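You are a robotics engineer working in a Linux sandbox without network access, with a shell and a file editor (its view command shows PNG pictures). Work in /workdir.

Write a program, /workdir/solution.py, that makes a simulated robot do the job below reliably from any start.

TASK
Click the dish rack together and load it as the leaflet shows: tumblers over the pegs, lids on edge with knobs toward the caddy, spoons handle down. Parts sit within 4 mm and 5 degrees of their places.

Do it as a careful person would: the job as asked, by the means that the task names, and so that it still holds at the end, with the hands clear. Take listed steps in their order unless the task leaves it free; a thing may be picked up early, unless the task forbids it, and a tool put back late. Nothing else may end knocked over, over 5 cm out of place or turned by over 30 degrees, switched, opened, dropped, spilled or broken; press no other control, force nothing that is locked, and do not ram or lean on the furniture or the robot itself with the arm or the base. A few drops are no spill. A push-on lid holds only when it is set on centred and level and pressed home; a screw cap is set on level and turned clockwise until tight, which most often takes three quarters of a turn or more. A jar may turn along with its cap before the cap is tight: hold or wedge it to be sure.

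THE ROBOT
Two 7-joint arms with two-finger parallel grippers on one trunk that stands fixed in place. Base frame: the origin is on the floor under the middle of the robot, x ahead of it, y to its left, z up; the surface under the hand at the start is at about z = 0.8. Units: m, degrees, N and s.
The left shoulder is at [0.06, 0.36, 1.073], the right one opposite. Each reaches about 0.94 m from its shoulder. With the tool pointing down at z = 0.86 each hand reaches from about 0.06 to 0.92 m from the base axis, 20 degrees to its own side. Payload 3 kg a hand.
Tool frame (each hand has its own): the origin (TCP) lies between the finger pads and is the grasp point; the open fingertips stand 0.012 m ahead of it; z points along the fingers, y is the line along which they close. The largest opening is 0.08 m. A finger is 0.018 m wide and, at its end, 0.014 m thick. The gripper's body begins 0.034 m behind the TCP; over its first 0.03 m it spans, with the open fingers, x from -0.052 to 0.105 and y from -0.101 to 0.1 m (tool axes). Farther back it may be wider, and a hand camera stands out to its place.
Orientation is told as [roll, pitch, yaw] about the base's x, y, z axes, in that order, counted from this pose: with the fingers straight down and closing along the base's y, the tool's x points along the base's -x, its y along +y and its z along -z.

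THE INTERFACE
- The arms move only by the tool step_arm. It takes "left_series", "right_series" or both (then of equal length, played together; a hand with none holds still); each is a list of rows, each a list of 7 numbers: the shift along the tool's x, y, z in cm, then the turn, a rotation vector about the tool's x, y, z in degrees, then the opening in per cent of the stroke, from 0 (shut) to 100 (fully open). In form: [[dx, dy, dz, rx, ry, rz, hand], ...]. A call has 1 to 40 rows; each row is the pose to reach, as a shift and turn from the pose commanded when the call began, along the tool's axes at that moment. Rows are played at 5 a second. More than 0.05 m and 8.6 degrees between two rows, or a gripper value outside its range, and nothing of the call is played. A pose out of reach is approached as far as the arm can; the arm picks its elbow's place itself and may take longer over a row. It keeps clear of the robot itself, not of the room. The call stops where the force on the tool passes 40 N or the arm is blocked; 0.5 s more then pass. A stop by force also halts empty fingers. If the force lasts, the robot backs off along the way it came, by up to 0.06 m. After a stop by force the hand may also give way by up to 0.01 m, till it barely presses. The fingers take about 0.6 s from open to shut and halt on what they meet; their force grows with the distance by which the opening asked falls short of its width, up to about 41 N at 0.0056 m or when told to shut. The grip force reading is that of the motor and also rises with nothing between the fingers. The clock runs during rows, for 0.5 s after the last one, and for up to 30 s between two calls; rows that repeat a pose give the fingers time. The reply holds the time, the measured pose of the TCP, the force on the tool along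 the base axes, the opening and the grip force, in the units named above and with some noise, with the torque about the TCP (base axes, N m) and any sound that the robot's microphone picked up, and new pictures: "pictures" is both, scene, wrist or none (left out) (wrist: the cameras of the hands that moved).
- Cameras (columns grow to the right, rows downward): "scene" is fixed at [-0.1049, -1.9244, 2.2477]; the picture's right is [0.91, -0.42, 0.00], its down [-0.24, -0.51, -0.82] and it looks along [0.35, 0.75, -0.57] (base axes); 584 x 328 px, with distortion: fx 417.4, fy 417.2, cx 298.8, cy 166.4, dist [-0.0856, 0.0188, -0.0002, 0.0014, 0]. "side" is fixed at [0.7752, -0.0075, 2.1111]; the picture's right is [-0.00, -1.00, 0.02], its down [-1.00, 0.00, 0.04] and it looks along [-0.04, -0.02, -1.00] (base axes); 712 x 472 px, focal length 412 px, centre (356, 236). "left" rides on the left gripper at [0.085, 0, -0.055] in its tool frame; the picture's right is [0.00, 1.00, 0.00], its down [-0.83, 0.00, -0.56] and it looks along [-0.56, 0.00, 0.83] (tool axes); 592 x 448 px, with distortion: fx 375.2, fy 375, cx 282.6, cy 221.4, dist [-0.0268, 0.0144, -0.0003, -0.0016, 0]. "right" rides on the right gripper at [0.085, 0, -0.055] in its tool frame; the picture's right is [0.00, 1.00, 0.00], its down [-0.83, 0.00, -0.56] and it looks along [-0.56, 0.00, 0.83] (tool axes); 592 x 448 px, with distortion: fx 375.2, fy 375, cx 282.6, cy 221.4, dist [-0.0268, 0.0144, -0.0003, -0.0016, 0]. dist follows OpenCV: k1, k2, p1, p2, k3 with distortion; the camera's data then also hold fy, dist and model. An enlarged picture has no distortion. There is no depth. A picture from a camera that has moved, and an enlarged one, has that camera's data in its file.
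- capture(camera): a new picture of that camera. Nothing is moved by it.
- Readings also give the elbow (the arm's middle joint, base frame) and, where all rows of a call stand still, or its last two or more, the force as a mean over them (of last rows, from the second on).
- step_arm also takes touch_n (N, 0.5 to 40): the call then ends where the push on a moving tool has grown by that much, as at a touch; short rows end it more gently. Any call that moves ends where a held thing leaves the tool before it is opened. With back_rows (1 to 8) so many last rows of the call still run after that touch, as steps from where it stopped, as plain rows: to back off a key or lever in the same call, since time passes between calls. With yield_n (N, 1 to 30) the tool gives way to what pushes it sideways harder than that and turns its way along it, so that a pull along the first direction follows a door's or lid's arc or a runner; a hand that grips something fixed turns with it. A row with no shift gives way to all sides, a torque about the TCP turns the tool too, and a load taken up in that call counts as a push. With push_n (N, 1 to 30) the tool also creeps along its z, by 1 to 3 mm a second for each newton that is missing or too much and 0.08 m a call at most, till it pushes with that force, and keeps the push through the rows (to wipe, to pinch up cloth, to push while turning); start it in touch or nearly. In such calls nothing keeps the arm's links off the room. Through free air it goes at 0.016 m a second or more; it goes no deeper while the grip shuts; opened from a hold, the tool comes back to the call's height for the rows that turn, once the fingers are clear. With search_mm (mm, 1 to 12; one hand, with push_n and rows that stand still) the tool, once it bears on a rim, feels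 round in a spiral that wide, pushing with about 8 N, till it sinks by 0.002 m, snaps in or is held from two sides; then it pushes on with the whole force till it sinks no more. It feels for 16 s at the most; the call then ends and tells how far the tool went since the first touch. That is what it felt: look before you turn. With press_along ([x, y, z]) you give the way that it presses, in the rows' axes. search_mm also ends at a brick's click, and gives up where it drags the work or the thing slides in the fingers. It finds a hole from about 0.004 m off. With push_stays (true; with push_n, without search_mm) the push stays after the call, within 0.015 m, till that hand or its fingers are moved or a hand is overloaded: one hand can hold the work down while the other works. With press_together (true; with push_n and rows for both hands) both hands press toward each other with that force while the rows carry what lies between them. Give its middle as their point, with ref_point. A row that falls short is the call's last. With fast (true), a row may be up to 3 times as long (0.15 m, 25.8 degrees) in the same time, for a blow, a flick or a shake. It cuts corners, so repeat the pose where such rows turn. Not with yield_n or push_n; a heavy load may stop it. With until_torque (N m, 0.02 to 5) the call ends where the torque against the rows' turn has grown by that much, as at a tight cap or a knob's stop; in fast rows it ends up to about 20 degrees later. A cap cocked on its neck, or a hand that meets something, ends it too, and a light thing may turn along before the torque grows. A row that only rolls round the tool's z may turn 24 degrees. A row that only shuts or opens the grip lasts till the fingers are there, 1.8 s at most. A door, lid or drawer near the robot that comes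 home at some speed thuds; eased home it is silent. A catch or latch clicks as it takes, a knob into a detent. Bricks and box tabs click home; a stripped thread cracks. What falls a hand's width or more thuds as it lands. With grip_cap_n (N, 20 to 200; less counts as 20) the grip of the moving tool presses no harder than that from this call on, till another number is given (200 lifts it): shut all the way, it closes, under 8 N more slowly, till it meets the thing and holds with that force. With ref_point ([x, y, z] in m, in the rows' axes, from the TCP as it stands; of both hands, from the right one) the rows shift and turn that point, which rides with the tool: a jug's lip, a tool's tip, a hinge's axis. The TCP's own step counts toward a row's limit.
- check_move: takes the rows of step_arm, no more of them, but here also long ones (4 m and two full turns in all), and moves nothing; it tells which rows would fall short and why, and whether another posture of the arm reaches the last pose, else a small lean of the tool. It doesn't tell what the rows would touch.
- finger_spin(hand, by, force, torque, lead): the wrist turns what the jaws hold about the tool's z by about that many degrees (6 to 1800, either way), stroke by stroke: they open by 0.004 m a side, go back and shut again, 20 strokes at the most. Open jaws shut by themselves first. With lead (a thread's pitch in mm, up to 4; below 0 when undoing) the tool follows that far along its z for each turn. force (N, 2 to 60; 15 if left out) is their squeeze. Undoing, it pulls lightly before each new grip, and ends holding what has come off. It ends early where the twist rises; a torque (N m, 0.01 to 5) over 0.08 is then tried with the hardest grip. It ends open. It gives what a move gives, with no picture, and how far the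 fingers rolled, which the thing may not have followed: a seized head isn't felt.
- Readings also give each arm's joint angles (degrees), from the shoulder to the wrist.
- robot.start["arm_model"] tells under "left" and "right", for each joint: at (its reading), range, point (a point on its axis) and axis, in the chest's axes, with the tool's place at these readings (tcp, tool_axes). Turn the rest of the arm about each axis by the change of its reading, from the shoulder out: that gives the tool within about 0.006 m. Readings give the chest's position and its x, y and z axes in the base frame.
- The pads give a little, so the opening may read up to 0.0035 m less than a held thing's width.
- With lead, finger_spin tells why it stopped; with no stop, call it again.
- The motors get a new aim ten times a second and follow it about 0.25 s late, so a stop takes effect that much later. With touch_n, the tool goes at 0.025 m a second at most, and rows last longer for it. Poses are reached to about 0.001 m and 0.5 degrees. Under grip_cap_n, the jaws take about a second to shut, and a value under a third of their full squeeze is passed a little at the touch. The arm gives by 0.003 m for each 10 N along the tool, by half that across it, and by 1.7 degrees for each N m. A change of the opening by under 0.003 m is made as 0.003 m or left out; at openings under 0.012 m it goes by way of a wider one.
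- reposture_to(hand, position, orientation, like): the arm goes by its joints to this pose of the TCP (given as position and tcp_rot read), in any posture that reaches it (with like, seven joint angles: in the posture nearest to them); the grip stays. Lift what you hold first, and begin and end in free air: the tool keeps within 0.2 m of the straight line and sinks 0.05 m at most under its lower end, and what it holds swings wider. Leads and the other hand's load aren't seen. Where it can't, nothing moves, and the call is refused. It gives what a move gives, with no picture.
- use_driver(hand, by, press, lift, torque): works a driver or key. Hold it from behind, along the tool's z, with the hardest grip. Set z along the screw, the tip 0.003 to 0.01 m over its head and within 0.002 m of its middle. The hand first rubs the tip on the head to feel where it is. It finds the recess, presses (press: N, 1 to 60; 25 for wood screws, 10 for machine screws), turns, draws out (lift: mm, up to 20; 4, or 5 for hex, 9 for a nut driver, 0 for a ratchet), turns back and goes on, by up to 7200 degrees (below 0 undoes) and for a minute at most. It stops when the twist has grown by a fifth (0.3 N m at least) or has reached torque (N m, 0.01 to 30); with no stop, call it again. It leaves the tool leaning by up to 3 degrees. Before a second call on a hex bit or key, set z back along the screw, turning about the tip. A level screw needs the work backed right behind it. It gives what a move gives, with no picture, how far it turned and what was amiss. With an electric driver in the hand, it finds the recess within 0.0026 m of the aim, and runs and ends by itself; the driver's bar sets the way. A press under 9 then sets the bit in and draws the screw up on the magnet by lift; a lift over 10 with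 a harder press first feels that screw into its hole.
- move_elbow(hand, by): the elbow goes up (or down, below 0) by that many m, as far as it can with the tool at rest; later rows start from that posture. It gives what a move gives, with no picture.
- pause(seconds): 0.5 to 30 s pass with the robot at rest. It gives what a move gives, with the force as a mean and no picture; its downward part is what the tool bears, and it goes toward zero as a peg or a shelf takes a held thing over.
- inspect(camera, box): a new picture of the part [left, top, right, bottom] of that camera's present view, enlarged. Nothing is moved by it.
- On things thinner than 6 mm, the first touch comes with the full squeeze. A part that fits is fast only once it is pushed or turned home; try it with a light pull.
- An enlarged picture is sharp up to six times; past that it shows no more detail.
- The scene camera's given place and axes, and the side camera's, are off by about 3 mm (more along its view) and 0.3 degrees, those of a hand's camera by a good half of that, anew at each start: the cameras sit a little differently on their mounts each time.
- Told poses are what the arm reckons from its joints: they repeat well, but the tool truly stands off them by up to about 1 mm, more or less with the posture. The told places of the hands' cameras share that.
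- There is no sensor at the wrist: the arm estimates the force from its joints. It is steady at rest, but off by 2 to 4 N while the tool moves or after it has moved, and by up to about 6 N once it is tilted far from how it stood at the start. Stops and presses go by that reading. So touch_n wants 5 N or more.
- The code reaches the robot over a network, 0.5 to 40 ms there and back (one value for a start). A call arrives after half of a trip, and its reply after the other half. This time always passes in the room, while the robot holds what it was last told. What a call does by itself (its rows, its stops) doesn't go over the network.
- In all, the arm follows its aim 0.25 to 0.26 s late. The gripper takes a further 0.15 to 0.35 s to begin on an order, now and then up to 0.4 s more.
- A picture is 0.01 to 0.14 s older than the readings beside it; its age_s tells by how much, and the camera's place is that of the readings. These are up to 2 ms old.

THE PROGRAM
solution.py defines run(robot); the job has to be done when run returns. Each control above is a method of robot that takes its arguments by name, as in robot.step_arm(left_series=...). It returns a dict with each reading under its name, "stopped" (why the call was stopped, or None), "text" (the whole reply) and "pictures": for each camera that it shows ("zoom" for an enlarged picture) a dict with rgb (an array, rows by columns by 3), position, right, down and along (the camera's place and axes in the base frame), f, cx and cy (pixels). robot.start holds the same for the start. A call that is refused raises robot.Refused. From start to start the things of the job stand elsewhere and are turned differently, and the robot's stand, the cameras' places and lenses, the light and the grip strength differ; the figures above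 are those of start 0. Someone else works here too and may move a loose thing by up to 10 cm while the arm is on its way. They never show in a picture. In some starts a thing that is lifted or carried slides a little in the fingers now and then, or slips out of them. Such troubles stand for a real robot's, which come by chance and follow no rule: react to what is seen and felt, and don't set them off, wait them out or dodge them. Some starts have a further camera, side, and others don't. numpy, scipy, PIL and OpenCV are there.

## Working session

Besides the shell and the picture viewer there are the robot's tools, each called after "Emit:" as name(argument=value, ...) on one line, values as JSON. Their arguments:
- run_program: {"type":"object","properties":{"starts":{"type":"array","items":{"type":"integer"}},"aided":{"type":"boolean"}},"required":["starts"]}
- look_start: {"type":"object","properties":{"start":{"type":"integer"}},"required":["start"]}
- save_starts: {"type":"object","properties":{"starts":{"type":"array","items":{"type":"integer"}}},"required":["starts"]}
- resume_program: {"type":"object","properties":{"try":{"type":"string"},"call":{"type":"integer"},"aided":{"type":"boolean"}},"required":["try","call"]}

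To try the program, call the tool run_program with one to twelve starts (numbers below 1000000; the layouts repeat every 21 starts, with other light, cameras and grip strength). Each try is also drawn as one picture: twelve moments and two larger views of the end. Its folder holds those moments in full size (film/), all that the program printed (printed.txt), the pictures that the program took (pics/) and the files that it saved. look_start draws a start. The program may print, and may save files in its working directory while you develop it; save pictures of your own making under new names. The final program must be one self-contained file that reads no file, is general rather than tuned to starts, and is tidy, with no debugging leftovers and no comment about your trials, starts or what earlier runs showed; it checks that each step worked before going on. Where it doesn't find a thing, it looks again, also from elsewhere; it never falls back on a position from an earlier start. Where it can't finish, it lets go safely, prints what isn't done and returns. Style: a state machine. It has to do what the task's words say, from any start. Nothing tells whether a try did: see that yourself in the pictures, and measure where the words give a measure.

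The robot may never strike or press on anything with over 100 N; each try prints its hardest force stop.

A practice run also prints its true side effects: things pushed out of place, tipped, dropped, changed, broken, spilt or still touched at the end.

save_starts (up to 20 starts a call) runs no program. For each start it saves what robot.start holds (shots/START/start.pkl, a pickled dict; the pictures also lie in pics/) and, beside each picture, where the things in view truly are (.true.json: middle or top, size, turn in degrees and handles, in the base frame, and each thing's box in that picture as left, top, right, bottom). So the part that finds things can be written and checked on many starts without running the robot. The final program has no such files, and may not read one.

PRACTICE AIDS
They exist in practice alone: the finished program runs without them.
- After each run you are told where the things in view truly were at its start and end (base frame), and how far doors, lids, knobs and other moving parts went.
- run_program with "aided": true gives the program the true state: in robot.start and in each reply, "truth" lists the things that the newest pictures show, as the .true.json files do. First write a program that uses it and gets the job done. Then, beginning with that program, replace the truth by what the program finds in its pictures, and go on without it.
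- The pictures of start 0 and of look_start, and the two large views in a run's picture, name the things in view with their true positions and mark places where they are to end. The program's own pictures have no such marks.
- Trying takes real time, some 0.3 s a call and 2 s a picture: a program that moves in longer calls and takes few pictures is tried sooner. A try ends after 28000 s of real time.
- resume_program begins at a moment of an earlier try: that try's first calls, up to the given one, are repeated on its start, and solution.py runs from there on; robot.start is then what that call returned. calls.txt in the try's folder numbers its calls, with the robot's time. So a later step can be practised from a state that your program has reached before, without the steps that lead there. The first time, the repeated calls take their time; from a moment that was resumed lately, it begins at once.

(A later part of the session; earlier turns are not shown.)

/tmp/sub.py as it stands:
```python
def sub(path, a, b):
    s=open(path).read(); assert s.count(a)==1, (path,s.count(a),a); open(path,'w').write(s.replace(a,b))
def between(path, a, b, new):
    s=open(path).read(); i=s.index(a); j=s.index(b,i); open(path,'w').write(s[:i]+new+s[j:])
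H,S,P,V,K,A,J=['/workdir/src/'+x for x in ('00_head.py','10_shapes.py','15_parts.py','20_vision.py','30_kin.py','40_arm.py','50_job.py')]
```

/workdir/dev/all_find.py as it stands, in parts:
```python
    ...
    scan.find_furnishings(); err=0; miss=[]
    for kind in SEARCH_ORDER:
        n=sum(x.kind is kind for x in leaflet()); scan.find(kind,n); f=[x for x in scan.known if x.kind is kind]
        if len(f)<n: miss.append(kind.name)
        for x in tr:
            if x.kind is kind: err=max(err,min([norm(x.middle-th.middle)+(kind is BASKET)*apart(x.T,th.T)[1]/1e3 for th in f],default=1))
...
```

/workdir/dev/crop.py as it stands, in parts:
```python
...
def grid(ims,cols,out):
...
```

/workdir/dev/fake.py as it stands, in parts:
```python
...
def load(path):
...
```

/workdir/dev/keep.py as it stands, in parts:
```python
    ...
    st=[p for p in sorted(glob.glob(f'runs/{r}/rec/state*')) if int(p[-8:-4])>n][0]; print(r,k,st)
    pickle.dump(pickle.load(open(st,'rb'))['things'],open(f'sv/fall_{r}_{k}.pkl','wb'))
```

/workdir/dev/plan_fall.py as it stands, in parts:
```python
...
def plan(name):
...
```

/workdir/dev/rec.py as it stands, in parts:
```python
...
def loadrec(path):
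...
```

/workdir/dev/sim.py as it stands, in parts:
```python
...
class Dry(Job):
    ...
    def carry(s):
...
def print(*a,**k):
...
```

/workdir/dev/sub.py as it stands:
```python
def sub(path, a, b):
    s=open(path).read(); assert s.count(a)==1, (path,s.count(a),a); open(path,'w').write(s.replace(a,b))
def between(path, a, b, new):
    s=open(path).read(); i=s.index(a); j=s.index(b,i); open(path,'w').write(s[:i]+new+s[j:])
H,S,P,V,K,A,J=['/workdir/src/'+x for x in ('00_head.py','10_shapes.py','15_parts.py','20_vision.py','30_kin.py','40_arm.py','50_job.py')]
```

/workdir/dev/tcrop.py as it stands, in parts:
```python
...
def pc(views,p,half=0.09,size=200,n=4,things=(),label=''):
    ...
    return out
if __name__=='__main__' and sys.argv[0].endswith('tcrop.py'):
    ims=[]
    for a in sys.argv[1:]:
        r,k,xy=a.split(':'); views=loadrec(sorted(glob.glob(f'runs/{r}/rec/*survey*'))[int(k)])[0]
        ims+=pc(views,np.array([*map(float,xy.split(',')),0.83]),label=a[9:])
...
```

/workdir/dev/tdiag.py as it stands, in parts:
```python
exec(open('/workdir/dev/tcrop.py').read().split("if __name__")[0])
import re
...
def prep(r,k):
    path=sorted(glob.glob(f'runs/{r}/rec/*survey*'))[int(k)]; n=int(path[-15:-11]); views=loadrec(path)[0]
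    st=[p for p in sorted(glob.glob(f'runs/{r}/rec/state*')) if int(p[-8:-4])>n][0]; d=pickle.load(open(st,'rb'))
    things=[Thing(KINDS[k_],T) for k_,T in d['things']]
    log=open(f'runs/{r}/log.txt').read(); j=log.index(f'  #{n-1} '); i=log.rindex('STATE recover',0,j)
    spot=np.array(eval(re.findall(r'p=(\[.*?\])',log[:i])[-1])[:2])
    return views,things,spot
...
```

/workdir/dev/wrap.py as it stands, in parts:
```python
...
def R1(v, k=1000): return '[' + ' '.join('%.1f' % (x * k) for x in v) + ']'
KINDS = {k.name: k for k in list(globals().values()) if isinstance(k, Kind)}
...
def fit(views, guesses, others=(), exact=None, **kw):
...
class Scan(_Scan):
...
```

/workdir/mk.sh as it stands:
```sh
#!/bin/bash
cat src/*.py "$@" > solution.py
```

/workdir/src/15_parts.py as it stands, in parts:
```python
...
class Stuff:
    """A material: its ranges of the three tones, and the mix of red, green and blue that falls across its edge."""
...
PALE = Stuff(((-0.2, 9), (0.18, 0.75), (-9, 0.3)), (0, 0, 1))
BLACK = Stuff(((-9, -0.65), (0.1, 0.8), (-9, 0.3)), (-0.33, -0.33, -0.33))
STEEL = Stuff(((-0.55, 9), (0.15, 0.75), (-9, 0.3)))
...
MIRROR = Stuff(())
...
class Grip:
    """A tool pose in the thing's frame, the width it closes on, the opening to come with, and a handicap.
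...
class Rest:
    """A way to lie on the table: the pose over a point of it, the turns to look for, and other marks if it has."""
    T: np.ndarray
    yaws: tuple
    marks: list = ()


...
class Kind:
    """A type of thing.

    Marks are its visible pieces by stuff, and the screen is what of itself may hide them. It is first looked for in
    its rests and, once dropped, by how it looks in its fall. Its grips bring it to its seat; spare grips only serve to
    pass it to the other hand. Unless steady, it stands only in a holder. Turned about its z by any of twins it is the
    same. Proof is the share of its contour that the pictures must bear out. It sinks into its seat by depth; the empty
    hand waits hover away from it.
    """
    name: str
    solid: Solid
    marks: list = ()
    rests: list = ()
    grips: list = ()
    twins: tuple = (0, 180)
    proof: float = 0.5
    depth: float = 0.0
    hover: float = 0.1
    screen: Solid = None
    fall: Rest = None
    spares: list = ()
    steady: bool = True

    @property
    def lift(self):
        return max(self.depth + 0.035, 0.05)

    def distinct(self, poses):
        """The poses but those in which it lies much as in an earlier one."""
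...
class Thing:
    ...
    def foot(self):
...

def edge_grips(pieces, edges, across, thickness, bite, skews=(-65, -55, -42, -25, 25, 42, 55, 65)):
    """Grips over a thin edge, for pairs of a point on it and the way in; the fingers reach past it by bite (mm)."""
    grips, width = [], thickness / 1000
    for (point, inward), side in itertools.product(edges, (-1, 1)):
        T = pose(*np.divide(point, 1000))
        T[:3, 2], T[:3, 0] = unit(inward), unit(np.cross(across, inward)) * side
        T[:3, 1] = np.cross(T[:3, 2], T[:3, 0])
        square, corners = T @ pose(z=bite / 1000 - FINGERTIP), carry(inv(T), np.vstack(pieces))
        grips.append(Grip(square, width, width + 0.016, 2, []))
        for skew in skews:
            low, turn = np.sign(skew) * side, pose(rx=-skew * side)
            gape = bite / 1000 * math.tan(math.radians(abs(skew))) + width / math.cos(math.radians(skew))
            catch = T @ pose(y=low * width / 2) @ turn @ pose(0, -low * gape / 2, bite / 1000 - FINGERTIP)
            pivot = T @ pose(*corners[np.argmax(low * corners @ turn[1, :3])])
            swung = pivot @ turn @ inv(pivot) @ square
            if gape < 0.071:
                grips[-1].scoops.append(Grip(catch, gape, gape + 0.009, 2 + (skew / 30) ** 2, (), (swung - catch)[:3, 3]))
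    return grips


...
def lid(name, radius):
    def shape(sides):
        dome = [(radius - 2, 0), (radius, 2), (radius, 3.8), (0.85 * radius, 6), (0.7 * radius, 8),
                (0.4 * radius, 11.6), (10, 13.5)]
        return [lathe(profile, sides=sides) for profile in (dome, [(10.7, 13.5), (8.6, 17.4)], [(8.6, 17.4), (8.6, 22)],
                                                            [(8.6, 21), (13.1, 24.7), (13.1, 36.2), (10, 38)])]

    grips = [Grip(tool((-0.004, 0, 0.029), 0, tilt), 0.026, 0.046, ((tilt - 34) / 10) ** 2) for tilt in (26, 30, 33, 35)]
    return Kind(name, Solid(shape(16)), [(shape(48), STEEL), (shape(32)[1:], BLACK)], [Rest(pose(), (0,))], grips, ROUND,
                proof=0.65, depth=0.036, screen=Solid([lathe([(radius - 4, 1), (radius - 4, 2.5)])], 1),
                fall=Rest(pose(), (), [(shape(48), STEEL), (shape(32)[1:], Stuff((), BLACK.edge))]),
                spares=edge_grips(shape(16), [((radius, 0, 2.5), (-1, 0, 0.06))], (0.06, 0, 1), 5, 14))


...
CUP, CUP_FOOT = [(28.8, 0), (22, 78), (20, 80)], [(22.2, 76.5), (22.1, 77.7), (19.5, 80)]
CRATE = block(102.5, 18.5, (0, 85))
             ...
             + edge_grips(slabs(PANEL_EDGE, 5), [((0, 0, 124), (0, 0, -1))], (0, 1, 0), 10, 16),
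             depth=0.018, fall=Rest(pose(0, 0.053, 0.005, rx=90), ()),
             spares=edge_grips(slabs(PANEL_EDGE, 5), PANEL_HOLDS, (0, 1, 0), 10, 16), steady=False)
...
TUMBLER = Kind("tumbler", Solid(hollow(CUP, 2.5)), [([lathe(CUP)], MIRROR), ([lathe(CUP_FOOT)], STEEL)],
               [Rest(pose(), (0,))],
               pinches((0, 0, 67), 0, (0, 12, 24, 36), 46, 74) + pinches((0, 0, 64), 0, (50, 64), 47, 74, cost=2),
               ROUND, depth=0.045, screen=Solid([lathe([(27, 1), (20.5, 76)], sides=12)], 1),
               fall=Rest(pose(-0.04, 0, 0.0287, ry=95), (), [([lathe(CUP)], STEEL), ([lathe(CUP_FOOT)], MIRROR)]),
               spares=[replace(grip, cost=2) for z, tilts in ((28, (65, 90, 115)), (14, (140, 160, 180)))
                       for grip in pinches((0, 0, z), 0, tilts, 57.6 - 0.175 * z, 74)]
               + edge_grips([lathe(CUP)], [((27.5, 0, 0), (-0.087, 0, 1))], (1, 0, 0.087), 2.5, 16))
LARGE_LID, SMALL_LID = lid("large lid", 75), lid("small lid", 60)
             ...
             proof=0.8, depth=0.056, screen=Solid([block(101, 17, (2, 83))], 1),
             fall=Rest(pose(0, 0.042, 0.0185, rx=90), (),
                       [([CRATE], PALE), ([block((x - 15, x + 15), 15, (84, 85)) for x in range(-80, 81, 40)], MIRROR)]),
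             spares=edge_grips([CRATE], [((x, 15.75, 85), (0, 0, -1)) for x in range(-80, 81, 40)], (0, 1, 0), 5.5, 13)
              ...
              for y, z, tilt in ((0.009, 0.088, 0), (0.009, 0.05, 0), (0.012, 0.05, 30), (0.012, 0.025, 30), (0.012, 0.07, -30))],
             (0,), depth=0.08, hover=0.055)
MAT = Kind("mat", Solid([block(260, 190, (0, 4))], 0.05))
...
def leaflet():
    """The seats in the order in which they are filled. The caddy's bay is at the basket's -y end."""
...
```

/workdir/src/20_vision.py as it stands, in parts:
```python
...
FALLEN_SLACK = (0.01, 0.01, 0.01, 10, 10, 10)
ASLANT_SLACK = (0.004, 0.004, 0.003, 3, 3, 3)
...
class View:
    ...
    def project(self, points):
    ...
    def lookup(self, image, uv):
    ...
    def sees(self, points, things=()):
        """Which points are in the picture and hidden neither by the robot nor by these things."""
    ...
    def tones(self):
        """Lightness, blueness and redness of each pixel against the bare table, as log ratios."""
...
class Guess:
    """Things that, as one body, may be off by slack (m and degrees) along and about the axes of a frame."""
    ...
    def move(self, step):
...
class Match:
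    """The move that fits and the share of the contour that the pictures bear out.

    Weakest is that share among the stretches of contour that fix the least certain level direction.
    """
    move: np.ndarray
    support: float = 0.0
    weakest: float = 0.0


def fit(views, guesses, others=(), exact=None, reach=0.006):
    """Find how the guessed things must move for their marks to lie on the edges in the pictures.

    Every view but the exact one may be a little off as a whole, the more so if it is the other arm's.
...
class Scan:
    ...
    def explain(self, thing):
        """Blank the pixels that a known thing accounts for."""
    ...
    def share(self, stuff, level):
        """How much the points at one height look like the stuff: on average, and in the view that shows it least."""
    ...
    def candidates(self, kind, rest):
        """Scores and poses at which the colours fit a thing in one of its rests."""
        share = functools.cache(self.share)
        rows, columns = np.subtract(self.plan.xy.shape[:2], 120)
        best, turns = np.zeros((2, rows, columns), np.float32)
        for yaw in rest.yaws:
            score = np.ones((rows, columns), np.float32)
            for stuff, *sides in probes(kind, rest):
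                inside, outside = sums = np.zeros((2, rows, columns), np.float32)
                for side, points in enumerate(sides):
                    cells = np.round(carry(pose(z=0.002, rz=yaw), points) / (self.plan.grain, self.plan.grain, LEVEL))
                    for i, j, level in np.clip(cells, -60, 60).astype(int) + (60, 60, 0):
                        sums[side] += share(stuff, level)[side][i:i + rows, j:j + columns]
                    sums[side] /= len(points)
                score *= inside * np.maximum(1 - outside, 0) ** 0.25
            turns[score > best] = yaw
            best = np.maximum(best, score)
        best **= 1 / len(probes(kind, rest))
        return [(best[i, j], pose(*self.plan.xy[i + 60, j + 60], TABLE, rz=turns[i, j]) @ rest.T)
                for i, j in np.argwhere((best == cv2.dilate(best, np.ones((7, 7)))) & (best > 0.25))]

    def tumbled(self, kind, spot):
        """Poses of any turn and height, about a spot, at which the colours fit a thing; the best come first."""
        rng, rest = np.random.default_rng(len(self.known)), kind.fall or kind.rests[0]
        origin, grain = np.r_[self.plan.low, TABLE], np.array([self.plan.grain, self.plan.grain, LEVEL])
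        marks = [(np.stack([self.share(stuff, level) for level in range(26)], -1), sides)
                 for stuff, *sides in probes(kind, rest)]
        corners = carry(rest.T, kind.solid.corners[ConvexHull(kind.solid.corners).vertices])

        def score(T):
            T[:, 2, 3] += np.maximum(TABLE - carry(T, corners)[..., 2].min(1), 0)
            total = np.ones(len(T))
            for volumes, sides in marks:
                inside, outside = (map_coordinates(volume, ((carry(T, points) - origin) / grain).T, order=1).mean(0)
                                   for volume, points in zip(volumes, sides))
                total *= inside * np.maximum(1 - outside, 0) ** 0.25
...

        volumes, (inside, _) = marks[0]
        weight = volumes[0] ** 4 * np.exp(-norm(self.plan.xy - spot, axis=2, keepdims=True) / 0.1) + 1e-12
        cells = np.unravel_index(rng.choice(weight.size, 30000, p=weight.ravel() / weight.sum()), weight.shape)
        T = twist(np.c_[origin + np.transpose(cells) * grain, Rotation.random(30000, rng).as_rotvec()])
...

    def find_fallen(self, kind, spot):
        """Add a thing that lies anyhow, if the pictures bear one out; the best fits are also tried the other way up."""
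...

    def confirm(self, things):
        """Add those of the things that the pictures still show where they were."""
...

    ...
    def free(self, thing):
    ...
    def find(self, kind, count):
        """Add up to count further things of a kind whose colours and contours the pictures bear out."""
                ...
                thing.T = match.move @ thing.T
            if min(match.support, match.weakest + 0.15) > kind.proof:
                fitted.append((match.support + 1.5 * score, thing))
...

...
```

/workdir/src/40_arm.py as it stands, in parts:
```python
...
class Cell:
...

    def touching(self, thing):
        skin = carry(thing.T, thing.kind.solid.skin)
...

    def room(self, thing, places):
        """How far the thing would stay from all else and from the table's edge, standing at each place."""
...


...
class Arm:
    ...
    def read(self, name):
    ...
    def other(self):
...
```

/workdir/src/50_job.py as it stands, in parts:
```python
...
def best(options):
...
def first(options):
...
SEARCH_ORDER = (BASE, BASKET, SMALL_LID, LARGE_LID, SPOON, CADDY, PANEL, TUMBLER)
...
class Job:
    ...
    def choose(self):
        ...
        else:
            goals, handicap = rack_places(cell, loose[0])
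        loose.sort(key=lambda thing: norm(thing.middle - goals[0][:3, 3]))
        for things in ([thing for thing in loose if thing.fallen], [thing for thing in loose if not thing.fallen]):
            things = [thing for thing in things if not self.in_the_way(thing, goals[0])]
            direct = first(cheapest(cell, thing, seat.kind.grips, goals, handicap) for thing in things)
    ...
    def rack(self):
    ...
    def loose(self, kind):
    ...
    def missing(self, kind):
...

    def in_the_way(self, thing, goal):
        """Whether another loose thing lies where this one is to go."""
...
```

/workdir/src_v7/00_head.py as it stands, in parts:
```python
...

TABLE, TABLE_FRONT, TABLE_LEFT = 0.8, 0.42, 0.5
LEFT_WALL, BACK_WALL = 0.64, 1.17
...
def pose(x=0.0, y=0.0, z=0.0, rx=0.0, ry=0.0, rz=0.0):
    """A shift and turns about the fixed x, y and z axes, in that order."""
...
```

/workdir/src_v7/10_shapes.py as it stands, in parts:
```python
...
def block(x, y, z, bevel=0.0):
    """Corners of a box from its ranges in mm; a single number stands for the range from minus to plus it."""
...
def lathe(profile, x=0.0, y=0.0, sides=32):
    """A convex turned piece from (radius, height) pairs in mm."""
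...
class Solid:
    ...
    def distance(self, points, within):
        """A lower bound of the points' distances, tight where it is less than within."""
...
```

```bash
cd /workdir && cat > /tmp/p4.py <<'EOF'
exec(open('/workdir/dev/sub.py').read())
sub(P, '''    """A way to lie on the table: the pose over a point of it, the turns to look for, and other marks if it has."""
    T: np.ndarray
    yaws: tuple
    marks: list = ()
''', '''    """A way to lie on the table: the pose over a point of it and the turns to look for.

    A fall has no turns, but may have marks and a proof of its own.
    """
    T: np.ndarray
    yaws: tuple = ()
    marks: list = ()
    proof: float = 0.65
''')
sub(P, "its rests and, once dropped, by how it looks in its fall.", "its rests and, once dropped, as it looks in its falls.")
sub(P, "    fall: Rest = None\n", "    falls: list = (Rest(pose()),)\n")
sub(P, "fall=Rest(pose(), (), [(shape(48), STEEL), (shape(32)[1:], Stuff((), BLACK.edge))]),", "falls=[Rest(pose(), (), [(shape(48), STEEL), (shape(32)[1:], Stuff((), BLACK.edge))])],")
sub(P, "fall=Rest(pose(0, 0.053, 0.005, rx=90), ()),", "falls=[Rest(pose(0, 0.053, 0.005, rx=90))],")
sub(P, "fall=Rest(pose(-0.04, 0, 0.0287, ry=95), (), [([lathe(CUP)], STEEL), ([lathe(CUP_FOOT)], MIRROR)]),",
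 "falls=[Rest(pose(-0.04, 0, 0.0287, ry=95), (), [([lathe(CUP)], STEEL), ([lathe(CUP_FOOT)], MIRROR)], 0.42),\n                      Rest(pose(), proof=0.45)],")
sub(P, '''fall=Rest(pose(0, 0.042, 0.0185, rx=90), (),
                       [([CRATE], PALE), ([block((x - 15, x + 15), 15, (84, 85)) for x in range(-80, 81, 40)], MIRROR)]),''',
'''falls=[Rest(pose(0, 0.042, 0.0185, rx=90), (), [
                 ([CRATE], PALE), ([block((x - 15, x + 15), 15, (84, 85)) for x in range(-80, 81, 40)], MIRROR)])],''')
sub(P, "             (0,), depth=0.08, hover=0.055)", "             (0,), depth=0.08, hover=0.055, falls=[Rest(pose(0, 0.079, 0.005, rx=90), proof=0.55)])")
sub(P, "def edge_grips(pieces, edges, across, thickness, bite, skews=(-65, -55, -42, -25, 25, 42, 55, 65)):", "def edge_grips(pieces, edges, across, thickness, bite, cost=2.0):")
sub(P, "grips.append(Grip(square, width, width + 0.016, 2, []))\n        for skew in skews:", "grips.append(Grip(square, width, width + 0.016, cost, []))\n        for skew in (-65, -55, -42, -25, 25, 42, 55, 65):")
sub(P, "gape + 0.009, 2 + (skew / 30) ** 2,", "gape + 0.009, cost + (skew / 30) ** 2,")
sub(P, "(1, 0, 0.087), 2.5, 16))", "(1, 0, 0.087), 2.5, 16, cost=10))")
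sub(V, '''    def tumbled(self, kind, spot):''', '''    def tumbled(self, kind, rest, spot):''')
sub(V, "        rng, rest = np.random.default_rng(len(self.known)), kind.fall or kind.rests[0]\n", "        rng = np.random.default_rng(len(self.known))\n")
between(V, "    def find_fallen(self, kind, spot):", "    def confirm(", '''    def find_fallen(self, kind, fall, spot):
        """Add a thing that lies anyhow, if the pictures bear one out; the best fits are also tried the other way up."""
        middle, looks = pose(*kind.solid.middle), replace(kind, marks=fall.marks or kind.marks)
        flips = [middle @ pose(rx=rx, ry=ry) @ inv(middle) for rx, ry in ((0, 0), (180, 0), (0, 180))]
        poses = self.tumbled(kind, fall, spot)
        for count in (24, 12, 6, 3):
            fitted = []
            for T in kind.distinct(poses)[:count]:
                for reach in (0.02, 0.01):
                    match, = fit(self.views, [Guess([Thing(looks, T)], FALLEN_SLACK)], self.known, reach=reach)
                    T = match.move @ T
                thing = Thing(kind, T)
                fitted.append((match.proof * (self.free(thing) and thing.foot[2] > TABLE - 0.008), thing))
            fitted.sort(key=lambda pair: -pair[0])
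            poses = [thing.T @ flip for _, thing in fitted for flip in flips]
        if fitted[0][0] > fall.proof:
            self.explain(fitted[0][1])

''')
sub(V, '''    weakest: float = 0.0
''', '''    weakest: float = 0.0

    @property
    def proof(self):
        return min(self.support, self.weakest + 0.15)
''')
sub(V, "if min(match.support, match.weakest + 0.15) > kind.proof:", "if match.proof > kind.proof:")
sub(J, '''        for kind in SEARCH_ORDER:
            if self.missing(kind) and self.last_seen is not None:
                scan.find_fallen(kind, self.last_seen)
''', '''        for kind in SEARCH_ORDER if self.last_seen is not None else ():
            for fall in kind.falls:
                if self.missing(kind):
                    scan.find_fallen(kind, fall, self.last_seen)
''')
EOF
python /tmp/p4.py && ./mk.sh dev/wrap.py && cat > dev/resurvey.py <<'EOF'
# resurvey.py RUN:k ... : redo survey k offline from the state before it
exec(open('/workdir/dev/tcrop.py').read().split("if __name__")[0])
import re
def need(kind): return sum(s.kind is kind for s in leaflet())
def redo(r,k):
    path=sorted(glob.glob(f'runs/{r}/rec/*survey*'))[int(k)]; n=int(path[-15:-11]); views,_,known,_=loadrec(path); t=time.time()
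    d=pickle.load(open([p for p in sorted(glob.glob(f'runs/{r}/rec/state*')) if int(p[-8:-4])<=n][-1],'rb'))
    log=open(f'runs/{r}/log.txt').read(); j=log.index(f'  #{n-1} '); i=log.rindex('STATE recover',0,j)
    spot=np.array(eval(re.findall(r'p=(\[.*?\])',log[:i])[-1])[:2])
    old=[Thing(KINDS[k_],T) for i,(k_,T) in enumerate(d['things']) if i not in d['seats'] and KINDS[k_] in SEARCH_ORDER]
    known=[x for x in known if not any(x.kind is o.kind and norm(x.middle-o.middle)<0.002 for o in old)]
    scan=Scan(views,known); scan.confirm([o for kind in SEARCH_ORDER for o in old if o.kind is kind]); n0=len(scan.known)
    lack=lambda kind: need(kind)-sum(x.kind is kind for x in scan.known)
    for kind in SEARCH_ORDER: scan.find(kind,lack(kind))
    n1=len(scan.known); how={}
    for kind in SEARCH_ORDER:
        for f,fall in enumerate(kind.falls):
            if lack(kind): scan.find_fallen(kind,fall,spot); how.setdefault(id(scan.known[-1]),f)
    new=[(x,'find' if i<n1 else f'fall{how[id(x)]}') for i,x in enumerate(scan.known) if i>=n0 and (i>=n1 or not any(o.kind is x.kind and norm(o.middle-x.middle)<0.005 for o in old))]
    print(r,k,'%.0fs'%(time.time()-t),*[f"{x.kind.name} {h} {R1(x.middle)} z{R1(x.T[:3,2],1)} s={fit(views,[Guess([x],ASLANT_SLACK)],scan.known)[0].support:.2f};" for x,h in new],'MISSING' if any(map(lack,SEARCH_ORDER)) else '',[kind.name for kind in SEARCH_ORDER if lack(kind)],flush=True)
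    pickle.dump([(t.kind.name,t.T) for t in scan.known],open(f'sv/fall_{r}_{k}.pkl','wb'))
    pickle.dump([im for x,h in new for im in pc(views,x.middle,half=max(0.09,norm(x.kind.solid.high-x.kind.solid.low)*0.7),n=2,things=[x],label=f'{r[9:]}:{k} {h}')],open(f'/tmp/rs_{r}_{k}.pkl','wb'))
if __name__=='__main__' and sys.argv[0].endswith('resurvey.py'):
    if sys.argv[1]=='show': grid([im for a in sys.argv[2:] for im in pickle.load(open('/tmp/rs_%s_%s.pkl'%tuple(a.split(':')),'rb'))],8,'v/c.png')
    else:
        for a in sys.argv[1:]: redo(*a.split(':'))
EOF
cat > dev/par.sh <<'EOF'
# par.sh script args... : split args over two processes
export OMP_NUM_THREADS=1 OPENBLAS_NUM_THREADS=1; s=$1; shift; a=(); b=(); i=0; for x in "$@"; do if ((i++%2)); then b+=($x); else a+=($x); fi; done
python $s "${a[@]}" > /tmp/a.txt 2>&1 & python $s "${b[@]}" > /tmp/b.txt 2>&1; wait; sort /tmp/a.txt /tmp/b.txt
EOF
L=$(for x in 0:6 1:1 1:3 2:1 2:3 5:2 7:1 7:3 7:6 8:3 8:6 10:2 10:4 11:1 11:3 11:7; do echo 038_start$x; done); bash dev/par.sh dev/resurvey.py $L; python dev/resurvey.py show $L
```

```text
038_start0 6 84s spoon find [468.5 -259.4 805.4] z[-0.6 -0.8 -0.0] s=0.73; MISSING ['tumbler']
038_start1 1 41s tumbler fall0 [541.9 -390.7 829.9] z[-1.0 -0.0 -0.1] s=0.65;  []
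038_start1 3 75s tumbler fall0 [514.0 -477.6 826.5] z[-0.7 0.7 -0.1] s=0.69; MISSING ['tumbler']
038_start10 2 63s MISSING ['tumbler']
038_start10 4 35s tumbler fall0 [629.9 -445.5 829.5] z[-0.6 -0.8 -0.2] s=0.43;  []
038_start11 1 44s tumbler fall0 [723.4 -40.9 838.7] z[-1.0 0.1 -0.1] s=0.60;  []
038_start11 3 80s tumbler fall0 [733.9 -144.6 839.2] z[-0.5 -0.8 -0.1] s=0.66; MISSING ['tumbler']
038_start11 7 53s tumbler fall0 [693.3 -74.9 839.6] z[-1.0 0.0 -0.1] s=0.64;  []
038_start2 1 49s tumbler fall0 [548.4 -379.2 829.1] z[-0.2 -1.0 -0.1] s=0.47;  []
038_start2 3 80s tumbler fall0 [544.6 -238.0 824.4] z[-0.9 -0.4 -0.1] s=0.60; tumbler fall1 [548.8 -379.1 829.6] z[-0.2 -1.0 -0.1] s=0.53;  []
038_start5 2 40s tumbler fall0 [567.3 -509.9 825.3] z[-1.0 -0.1 -0.1] s=0.50;  []
038_start7 1 41s tumbler fall0 [618.8 -475.5 829.9] z[0.5 -0.9 -0.1] s=0.60;  []
038_start7 3 70s tumbler fall0 [763.9 -125.4 854.3] z[0.0 0.0 1.0] s=0.70; tumbler fall1 [619.3 -476.0 828.9] z[0.5 -0.9 -0.1] s=0.60;  []
038_start7 6 63s tumbler fall0 [568.8 -219.5 829.9] z[0.6 -0.8 0.0] s=0.72; tumbler fall1 [619.3 -475.9 828.7] z[0.5 -0.9 -0.1] s=0.63;  []
038_start8 3 46s tumbler fall0 [614.7 -135.8 824.3] z[-0.1 -1.0 -0.1] s=0.62;  []
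038_start8 6 77s spoon find [508.9 -225.5 805.5] z[0.9 -0.3 -0.0] s=0.76; tumbler fall0 [614.4 -135.6 824.4] z[-0.1 -1.0 -0.1] s=0.56; MISSING ['tumbler']
```

```bash
cd /workdir && cat > /tmp/t.py <<'EOF'
exec(open('/workdir/dev/tdiag.py').read().split("if __name__")[0])
views,things,spot=prep('038_start10',2); scan=Scan(views,things); p=np.array([0.72,-0.126,0.86])
print(spot)
for lv in range(9,16):
    a,b=scan.share(STEEL,lv); i,j=np.round((p[:2]-scan.plan.low)/0.005).astype(int); w=a[i-8:i+9,j-8:j+9]; k=np.unravel_index(cv2.blur(w,(5,5)).argmax(),w.shape); print(lv,cv2.blur(w,(5,5)).max().round(2),scan.plan.xy[i-8+k[0],j-8+k[1]])
poses=scan.tumbled(TUMBLER,TUMBLER.falls[1],spot)
print([(Thing(TUMBLER,T).middle*1000).round() for T in TUMBLER.distinct(poses)[:8]])
q=np.array([[0.72,-0.12,0.90]])
for v in views:
    if v.sees(q)[0]: print(v.lookup(v.tones(),v.project(q)))
EOF
OMP_NUM_THREADS=1 python /tmp/t.py
```

```text
Traceback (most recent call last):
  File "/tmp/t.py", line 1, in <module>
    exec(open('/workdir/dev/tdiag.py').read().split("if __name__")[0])
    ~~~~^^^^^^^^^^^^^^^^^^^^^^^^^^^^^^^^^^^^^^^^^^^^^^^^^^^^^^^^^^^^^^
  File "<string>", line 1
    exec(open('/workdir/dev/tcrop.py').read().split("
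                                                    ^
SyntaxError: unterminated string literal (detected at line 1)
```

View /workdir/v/c.png

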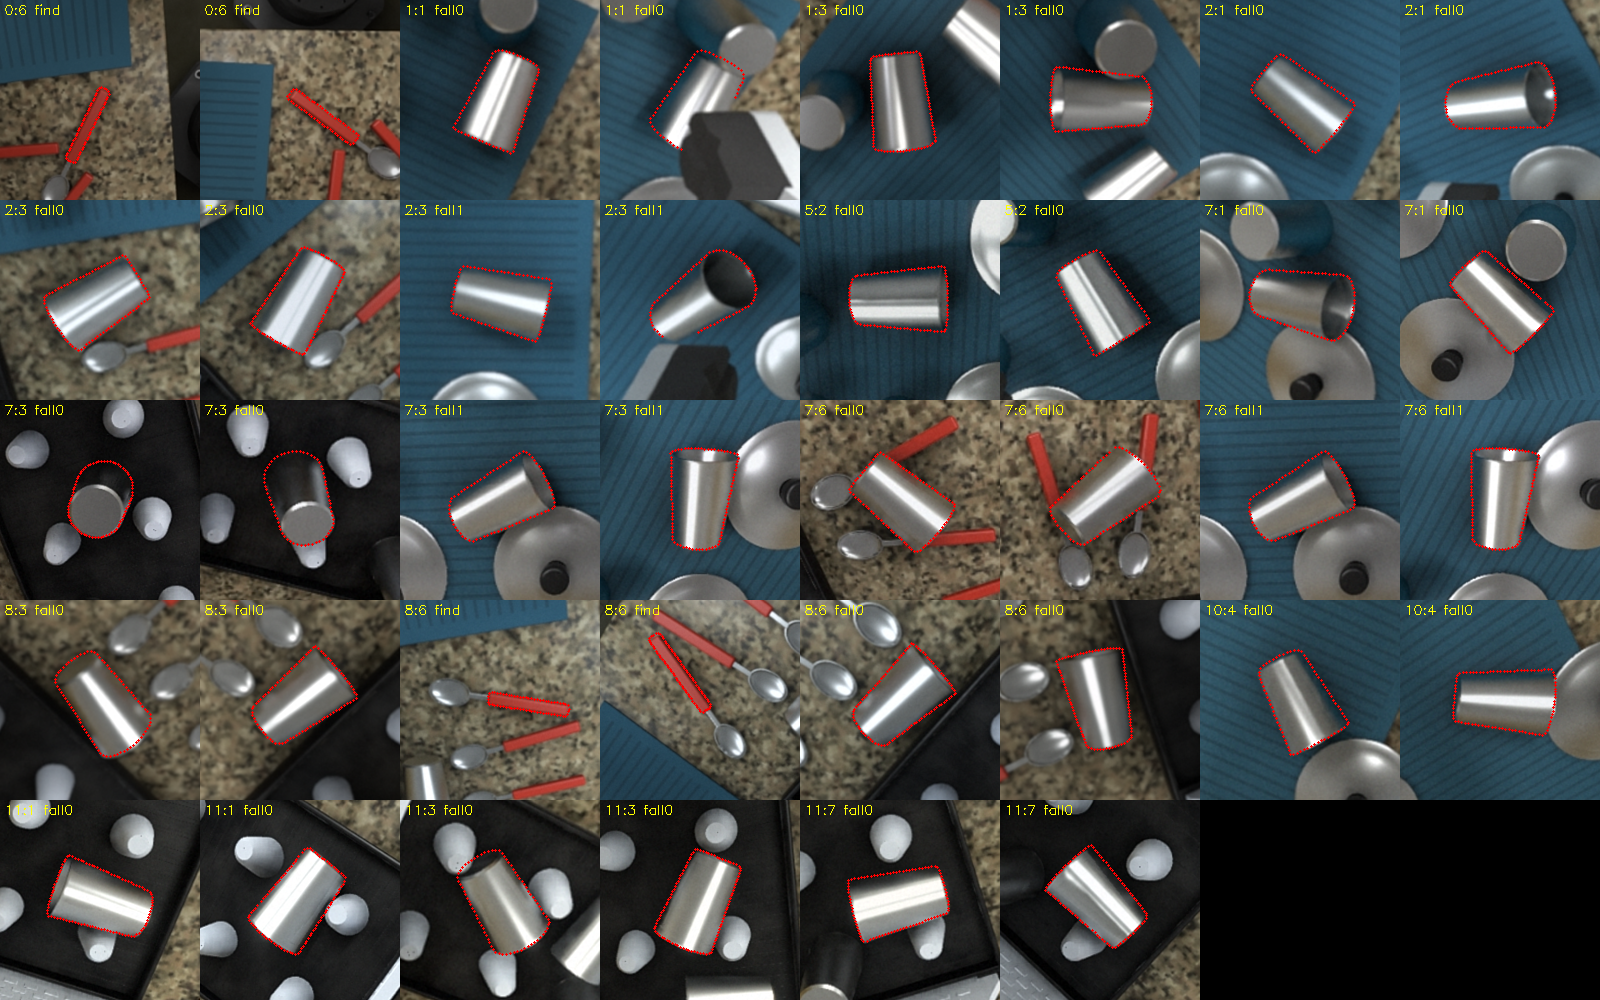

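```bash
cd /workdir && sed -i 's/exec(open(.\/workdir\/dev\/tdiag.py.).read().split("if __name__")\[0\])/exec(open("\/workdir\/dev\/tdiag.py").read())/' /tmp/t.py && OMP_NUM_THREADS=1 python /tmp/t.py
```

```text
[ 0.711 -0.062]
9 0.61 [ 0.715 -0.1  ]
10 0.56 [ 0.72 -0.12]
11 0.59 [ 0.7  -0.12]
12 0.59 [ 0.7   -0.125]
13 0.56 [ 0.695 -0.115]
14 0.51 [ 0.695 -0.12 ]
15 0.48 [ 0.69 -0.12]
[array([371.,  40., 838.]), array([349., 110., 840.]), array([382., 109., 839.]), array([382.,  43., 842.]), array([363.,  35., 850.]), array([747., -86., 840.]), array([362.,  40., 841.]), array([394.,  52., 847.])]
[[ 0.382  0.329 -0.114]]
[[ 0.352  0.291 -0.09 ]]
[[ 0.453  0.306 -0.1  ]]
[[ 0.247  0.307 -0.097]]
[[ 0.11   0.106 -0.028]]
[[ 0.158  0.281 -0.09 ]]
[[ 0.306  0.29  -0.089]]
```

```bash
cd /workdir && cat > /tmp/p5.py <<'EOF'
exec(open('/workdir/dev/sub.py').read())
sub(V, '''        weight = volumes[0] ** 4 * np.exp(-norm(self.plan.xy - spot, axis=2, keepdims=True) / 0.1) + 1e-12
''', '''        nearness = np.exp(-norm(self.plan.xy - spot, axis=2) / 0.1) * (self.plan.xy[..., 0] > TABLE_FRONT)
        weight = volumes[0] ** 4 * nearness[..., None] + 1e-12
''')
sub(V, '''        if fitted[0][0] > fall.proof:
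            self.explain(fitted[0][1])
''', '''        if fitted[0][0] > fall.proof:
            self.explain(fitted[0][1])
        return fitted[0][0] > fall.proof
''')
sub(V, '''"""Add a thing that lies anyhow, if the pictures bear one out; the best fits are also tried the other way up."""''', '''"""Add a thing that lies anyhow, and tell whether there is one; the best fits are also tried flipped over."""''')
sub(J, '''                if self.missing(kind):
                    scan.find_fallen(kind, fall, self.last_seen)
''', '''                for _ in range(self.missing(kind)):
                    if not scan.find_fallen(kind, fall, self.last_seen):
                        break
''')
sub('dev/resurvey.py', "if lack(kind): scan.find_fallen(kind,fall,spot); how.setdefault(id(scan.known[-1]),f)", "while lack(kind) and scan.find_fallen(kind,fall,spot): how.setdefault(id(scan.known[-1]),f)")
EOF
python /tmp/p5.py && ./mk.sh dev/wrap.py && L=$(for x in 0:6 0:7 1:3 10:2 10:5 11:3 8:6 2:1; do echo 038_start$x; done); bash dev/par.sh dev/resurvey.py $L
```

```text
038_start0 6 74s spoon find [468.5 -259.4 805.4] z[-0.6 -0.8 -0.0] s=0.73; MISSING ['tumbler']
038_start0 7 69s tumbler fall1 [534.1 9.8 837.6] z[-0.0 -0.3 -1.0] s=0.48;  []
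038_start1 3 60s tumbler fall0 [514.0 -477.6 826.3] z[-0.7 0.7 -0.1] s=0.69; tumbler fall0 [542.3 -389.8 828.4] z[-1.0 -0.0 -0.1] s=0.62;  []
038_start10 2 59s MISSING ['tumbler']
038_start10 5 38s tumbler fall0 [631.3 -447.5 828.2] z[-0.6 -0.8 -0.1] s=0.55;  []
038_start11 3 64s tumbler fall0 [734.0 -144.6 839.1] z[-0.5 -0.8 -0.1] s=0.66; tumbler fall0 [723.3 -41.0 839.2] z[-1.0 0.1 -0.1] s=0.63;  []
038_start2 1 43s tumbler fall0 [548.3 -379.2 829.2] z[-0.2 -1.0 -0.1] s=0.47;  []
038_start8 6 88s spoon find [508.9 -225.5 805.5] z[0.9 -0.3 -0.0] s=0.76; tumbler fall0 [614.5 -135.6 824.5] z[-0.1 -1.0 -0.1] s=0.56; MISSING ['tumbler']
```

```bash
cd /workdir && cat > /tmp/t.py <<'EOF'
exec(open('/workdir/dev/tdiag.py').read())
views,things,spot=prep('038_start10',2); scan=Scan(views,things)
for f in (0,1):
    poses=scan.tumbled(TUMBLER,TUMBLER.falls[f],spot)
    print([(Thing(TUMBLER,T).middle*1000).round() for T in TUMBLER.distinct(poses)[:12]])
T=pose(0.705,-0.122,0.815)
for reach in (0.02,0.01,0.02,0.01):
    m,=fit(views,[Guess([Thing(TUMBLER,T)],FALLEN_SLACK)],things,reach=reach); T=m.move@T; print(Thing(TUMBLER,T).middle,T[:3,2],m.support,m.weakest,scan.free(Thing(TUMBLER,T)))
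grid(pc(views,np.array([0.705,-0.122,0.85]),n=8,things=[Thing(TUMBLER,T)]),8,'v/c.png')
EOF
OMP_NUM_THREADS=1 python /tmp/t.py
```

```text
[array([840., 622., 825.]), array([817., 615., 827.]), array([849., 617., 825.]), array([780., 623., 825.]), array([871., 618., 825.]), array([770., 624., 825.]), array([830., 624., 827.]), array([761., 619., 825.]), array([905., 610., 834.]), array([915., 612., 843.]), array([820., 628., 825.]), array([853., 617., 825.])]
[array([747., -84., 849.]), array([750., -92., 838.]), array([742., -79., 840.]), array([735., -71., 845.]), array([743., -77., 856.]), array([ 687., -130.,  860.]), array([ 681., -121.,  850.]), array([ 686., -130.,  850.]), array([ 688., -124.,  844.]), array([693., -96., 828.]), array([ 680., -120.,  833.]), array([ 678., -107.,  843.])]
[ 0.709 -0.113  0.854] [ 0.015 -0.001  1.   ] 0.7088985704086922 0.6142516601490957 True
[ 0.709 -0.113  0.854] [ 0.015 -0.001  1.   ] 0.7090929730231708 0.6139559923342116 True
[ 0.709 -0.113  0.854] [ 0.015 -0.001  1.   ] 0.7127125888901787 0.6150606383933959 True
[ 0.709 -0.113  0.854] [ 0.015 -0.001  1.   ] 0.7128072194875636 0.6143034928717706 True
```

View /workdir/v/c.png

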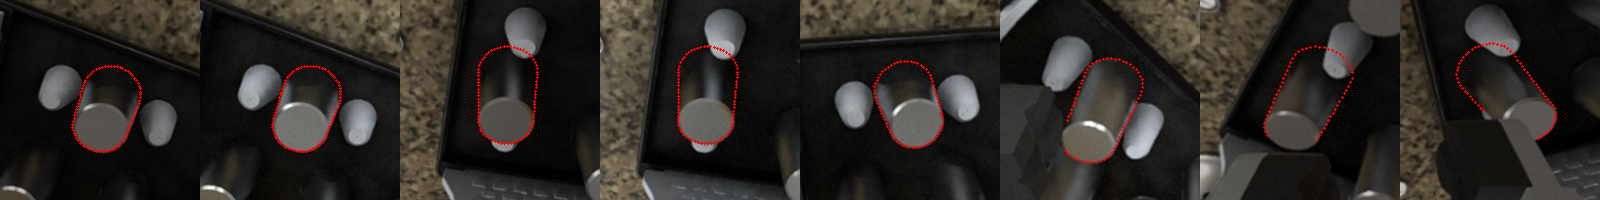

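```bash
cd /workdir && cat > /tmp/p6.py <<'EOF'
exec(open('/workdir/dev/sub.py').read())
sub(V, '''        nearness = np.exp(-norm(self.plan.xy - spot, axis=2) / 0.1) * (self.plan.xy[..., 0] > TABLE_FRONT)
        weight = volumes[0] ** 4 * nearness[..., None] + 1e-12
''', '''        on_table = (self.plan.xy[..., :1] > TABLE_FRONT) & (self.plan.xy[..., 1:] < TABLE_LEFT)
        weight = volumes[0] ** 4 * np.exp(-norm(self.plan.xy - spot, axis=2, keepdims=True) / 0.1) * on_table + 1e-12
''')
sub(V, '''        poses = self.tumbled(kind, fall, spot)
        for count in (24, 12, 6, 3):
            fitted = []
''', '''        poses = [T for _, T in self.candidates(kind, fall)] if fall.yaws else self.tumbled(kind, fall, spot)
        for count in (24, 12, 6, 3):
            fitted = [(0, Thing(kind, pose(*spot, TABLE)))]
''')
sub(V, '''        return [(best[i, j], pose(*self.plan.xy[i + 60, j + 60], TABLE, rz=turns[i, j]) @ rest.T)
                for i, j in np.argwhere((best == cv2.dilate(best, np.ones((7, 7)))) & (best > 0.25))]
''', '''        peaks = np.argwhere((best == cv2.dilate(best, np.ones((7, 7)))) & (best > 0.25))
        return [(best[i, j], pose(*self.plan.xy[i + 60, j + 60], TABLE, rz=turns[i, j]) @ rest.T)
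                for i, j in peaks[np.argsort(-best[tuple(peaks.T)])]]
''')
sub(V, '"""Scores and poses at which the colours fit a thing in one of its rests."""', '"""Scores and poses at which the colours fit a thing in one of its rests; the best come first."""')
sub(P, "Rest(pose(), proof=0.45)],", "Rest(pose(z=0.014), (0,), proof=0.55)],")
sub(P, "    A fall has no turns, but may have marks and a proof of its own.", "    A fall may have marks and a proof of its own; if it has no turns, it is looked for in any pose.")
EOF
python /tmp/p6.py && ./mk.sh dev/wrap.py && L=$(for x in 0:6 0:7 10:2 8:6 8:7 2:1; do echo 038_start$x; done); bash dev/par.sh dev/resurvey.py $L
```

```text
038_start0 6 61s spoon find [468.5 -259.4 805.4] z[-0.6 -0.8 -0.0] s=0.73; MISSING ['tumbler']
038_start0 7 58s MISSING ['tumbler']
038_start10 2 33s tumbler fall0 [709.4 -113.4 854.0] z[0.0 -0.0 1.0] s=0.71;  []
038_start2 1 39s tumbler fall0 [548.4 -379.2 829.3] z[-0.2 -1.0 -0.1] s=0.48;  []
038_start8 6 64s spoon find [508.9 -225.5 805.5] z[0.9 -0.3 -0.0] s=0.76; tumbler fall0 [614.4 -135.6 824.5] z[-0.1 -1.0 -0.1] s=0.56; tumbler fall0 [838.2 -804.1 833.1] z[-0.7 0.7 -0.3] s=0.51;  []
038_start8 7 78s tumbler fall0 [614.5 -135.4 824.5] z[-0.1 -1.0 -0.1] s=0.56; MISSING ['tumbler']
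```

```bash
cd /workdir && cat > /tmp/p7.py <<'EOF'
exec(open('/workdir/dev/sub.py').read())
sub(H, "TABLE, TABLE_FRONT, TABLE_LEFT = 0.8, 0.42, 0.5", "TABLE, TABLE_FRONT, TABLE_LEFT, TABLE_RIGHT = 0.8, 0.42, 0.5, -0.74")
sub(V, '''        on_table = (self.plan.xy[..., :1] > TABLE_FRONT) & (self.plan.xy[..., 1:] < TABLE_LEFT)
''', '''        x, y = np.split(self.plan.xy, 2, axis=2)
        on_table = (x > TABLE_FRONT) & (y < TABLE_LEFT) & (y > TABLE_RIGHT)
''')
EOF
python /tmp/p7.py; cat dev/offl.py; L=$(for x in 1_1 1_3 2_1 2_3 5_2 7_1 7_6 8_3 10_4 11_1 11_3 11_7; do echo 038_start$x; done); bash dev/par.sh dev/plan_fall.py $L
```

```text
exec(open("dev/why.py").read())
def R1(v,k=1000): return "["+" ".join("%.1f"%(x*k) for x in v)+"]"
def fallen(run_,k=1):
    st=pickle.load(open(sorted(glob.glob(f'runs/{run_}/rec/state*'))[0],'rb'))
    class R: start=st['start']
    cell=Cell(R); cell.things=[Thing(kinds[k_],T) for k_,T in pickle.load(open(f'sv/fall_{run_}_{k}.pkl','rb'))]
    return cell
038_start10_4 tumbler 6 [629.9 -445.5 829.5] tilt 32 [0, 7] direct None table 10.8 hand 10.9 r15->7->None sc0 [719.0 -76.2 1014.8] 5s
038_start11_1 tumbler 1 [723.4 -40.9 838.7] tilt 75 [0, 2] direct None table None hand 19.7 r25->11->None sc65 [641.3 151.2 1123.1] 1s
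038_start11_3 tumbler 2 [723.3 -41.0 839.2] tilt 68 [0, 0] direct None table None hand None 1s
038_start11_3 tumbler 2 [734.0 -144.6 839.1] tilt 29 [0, 2] direct None table None hand 19.4 r25->7->None sc65 [641.3 151.2 1123.1] 2s
038_start11_7 tumbler 2 [693.3 -74.9 839.6] tilt 34 [4, 6] direct 7.4 table 6.9 hand 18.3 r25->7->None sc65 [641.3 151.2 1123.1] 6s
038_start1_1 tumbler 1 [541.9 -390.7 829.9] tilt 70 [0, 3] direct None table None hand 12.8 r19->9->None sc0 [641.3 151.2 1123.1] 2s
038_start1_3 tumbler 2 [514.0 -477.6 826.3] tilt 70 [0, 2] direct None table None hand 15.8 r25->7->None sc42 [641.3 151.2 1123.1] 3s
038_start1_3 tumbler 2 [542.3 -389.8 828.4] tilt 88 [0, 6] direct None table None hand 11.2 r19->4->None sc0 [635.7 -143.2 1117.8] 5s
038_start2_1 tumbler 4 [548.4 -379.2 829.3] tilt 22 [2, 7] direct 10.3 table 8.5 hand 10.7 r15->7->None sc0 [641.3 151.2 1123.1] 11s
038_start2_3 tumbler 5 [544.6 -238.0 824.4] tilt 41 [4, 4] direct 10.0 table 9.5 hand 11.1 r14->2->None sc0 [641.3 151.2 1123.1] 34s
038_start2_3 tumbler 5 [548.8 -379.1 829.6] tilt 36 [0, 8] direct 4.1 table 5.4 hand 10.4 r14->2->None sc0 [641.3 151.2 1123.1] 8s
038_start5_2 tumbler 3 [567.3 -509.9 825.3] tilt 58 [0, 4] direct None table None hand 24.2 r25->15->7 sc42 [641.3 151.2 1123.1] 4s
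038_start7_1 tumbler 1 [618.8 -475.5 829.9] tilt 6 [0, 2] direct None table None hand 18.9 r24->9->None sc42 [641.3 151.2 1123.1] 2s
038_start7_6 tumbler 3 [568.8 -219.5 829.9] tilt 53 [5, 6] direct None table 10.8 hand 10.9 l15->7->None sc0 [680.4 257.9 1039.8] 6s
038_start7_6 tumbler 3 [619.3 -475.9 828.7] tilt 24 [0, 5] direct None table None hand 23.4 r24->15->7 sc42 [719.0 -76.2 1014.8] 4s
038_start8_3 tumbler 4 [614.7 -135.8 824.3] tilt 42 [2, 2] direct None table None hand 15.1 r25->7->None sc42 [641.3 151.2 1123.1] 3s
```

```bash
cd /workdir && cat > /tmp/p8.py <<'EOF'
exec(open('/workdir/dev/sub.py').read())
sub(J, '''        loose.sort(key=lambda thing: norm(thing.middle - goals[0][:3, 3]))
        for things in ([thing for thing in loose if thing.fallen], [thing for thing in loose if not thing.fallen]):
''', '''        loose.sort(key=lambda thing: (self.turn(thing), norm(thing.middle - goals[0][:3, 3])))
        for _, things in itertools.groupby(loose, self.turn):
''')
sub(J, '''    def in_the_way(self''', '''    def turn(self, thing):
        """A fallen thing comes last, when it has most room round it, but first if it lies in or by the rack."""
        return thing.fallen * (-1 if set(self.cell.touching(thing, 0.03)) & set(self.rack) else 1)

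    def in_the_way(self''')
between(A, "    def touching(self, thing):", "    def room(", '''    def touching(self, thing, within=0.004):
        skin = carry(thing.T, thing.kind.solid.skin)
        return [other for other in self.things
                if other.kind.solid.distance(carry(inv(other.T), skin), within).min() < within]

''')
EOF
python /tmp/p8.py; ./mk.sh dev/wrap.py; cat runs/036_start1/printed.txt | head; L="036_start1:1 036_start0:1 036_start3:2 036_start5:2 036_start12:1 036_start10:1"; ls -d runs/036*; bash dev/par.sh dev/resurvey.py 036_start1:1 036_start3:2 036_start5:2 036_start1:2;  bash dev/par.sh dev/plan_fall.py 036_start1_1 036_start3_2 036_start5_2
```

```text
survey 1 missing []
DROP end panel 2 leg 1/4 share 0.68 [572.0 96.5 992.9]
carry: the panel has left the hand
survey 2 missing ['spoon']
survey 3 missing []
#174 end panel 2 choose: no arm can bring a panel to its seat
survey 4 missing []
#212 end panel 2 choose: no arm can bring a panel to its seat
survey 5 missing ['spoon']
Not done: end panel 2, tumbler 1, tumbler 2, tumbler 3, tumbler 4, tumbler 5, tumbler 6, basket, lid 1, lid 2, lid 3, lid 4, caddy, spoon 1, spoon 2, spoon 3, spoon 4, spoon 5
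runs/036_start0
runs/036_start1
runs/036_start10
runs/036_start2
runs/036_start3
runs/036_start5
036_start1 1 94s panel fall0 [588.9 55.3 831.1] z[0.9 0.5 0.1] s=0.92; MISSING ['spoon']
036_start1 2 11s  []
036_start3 2 94s basket find [724.9 386.1 837.8] z[-0.0 -0.0 1.0] s=0.85; panel fall0 [678.3 116.4 824.2] z[0.0 -1.0 0.3] s=0.93;  []
036_start5 2 53s panel fall0 [702.1 252.9 808.3] z[0.9 0.4 -0.1] s=0.80;  []
036_start1_1 end panel 2 [588.9 55.3 831.1] tilt 7 [0, 0] direct None table None hand None 0s
036_start3_2 end panel 1 [678.3 116.4 824.2] tilt 17 [4, 4] direct 6.0 table None hand 18.9 l12->32->3 sc55 [684.5 14.0 1029.7] 11s
036_start5_2 end panel 1 [702.1 252.9 808.3] tilt 3 [0, 0] direct None table None hand None 0s
```

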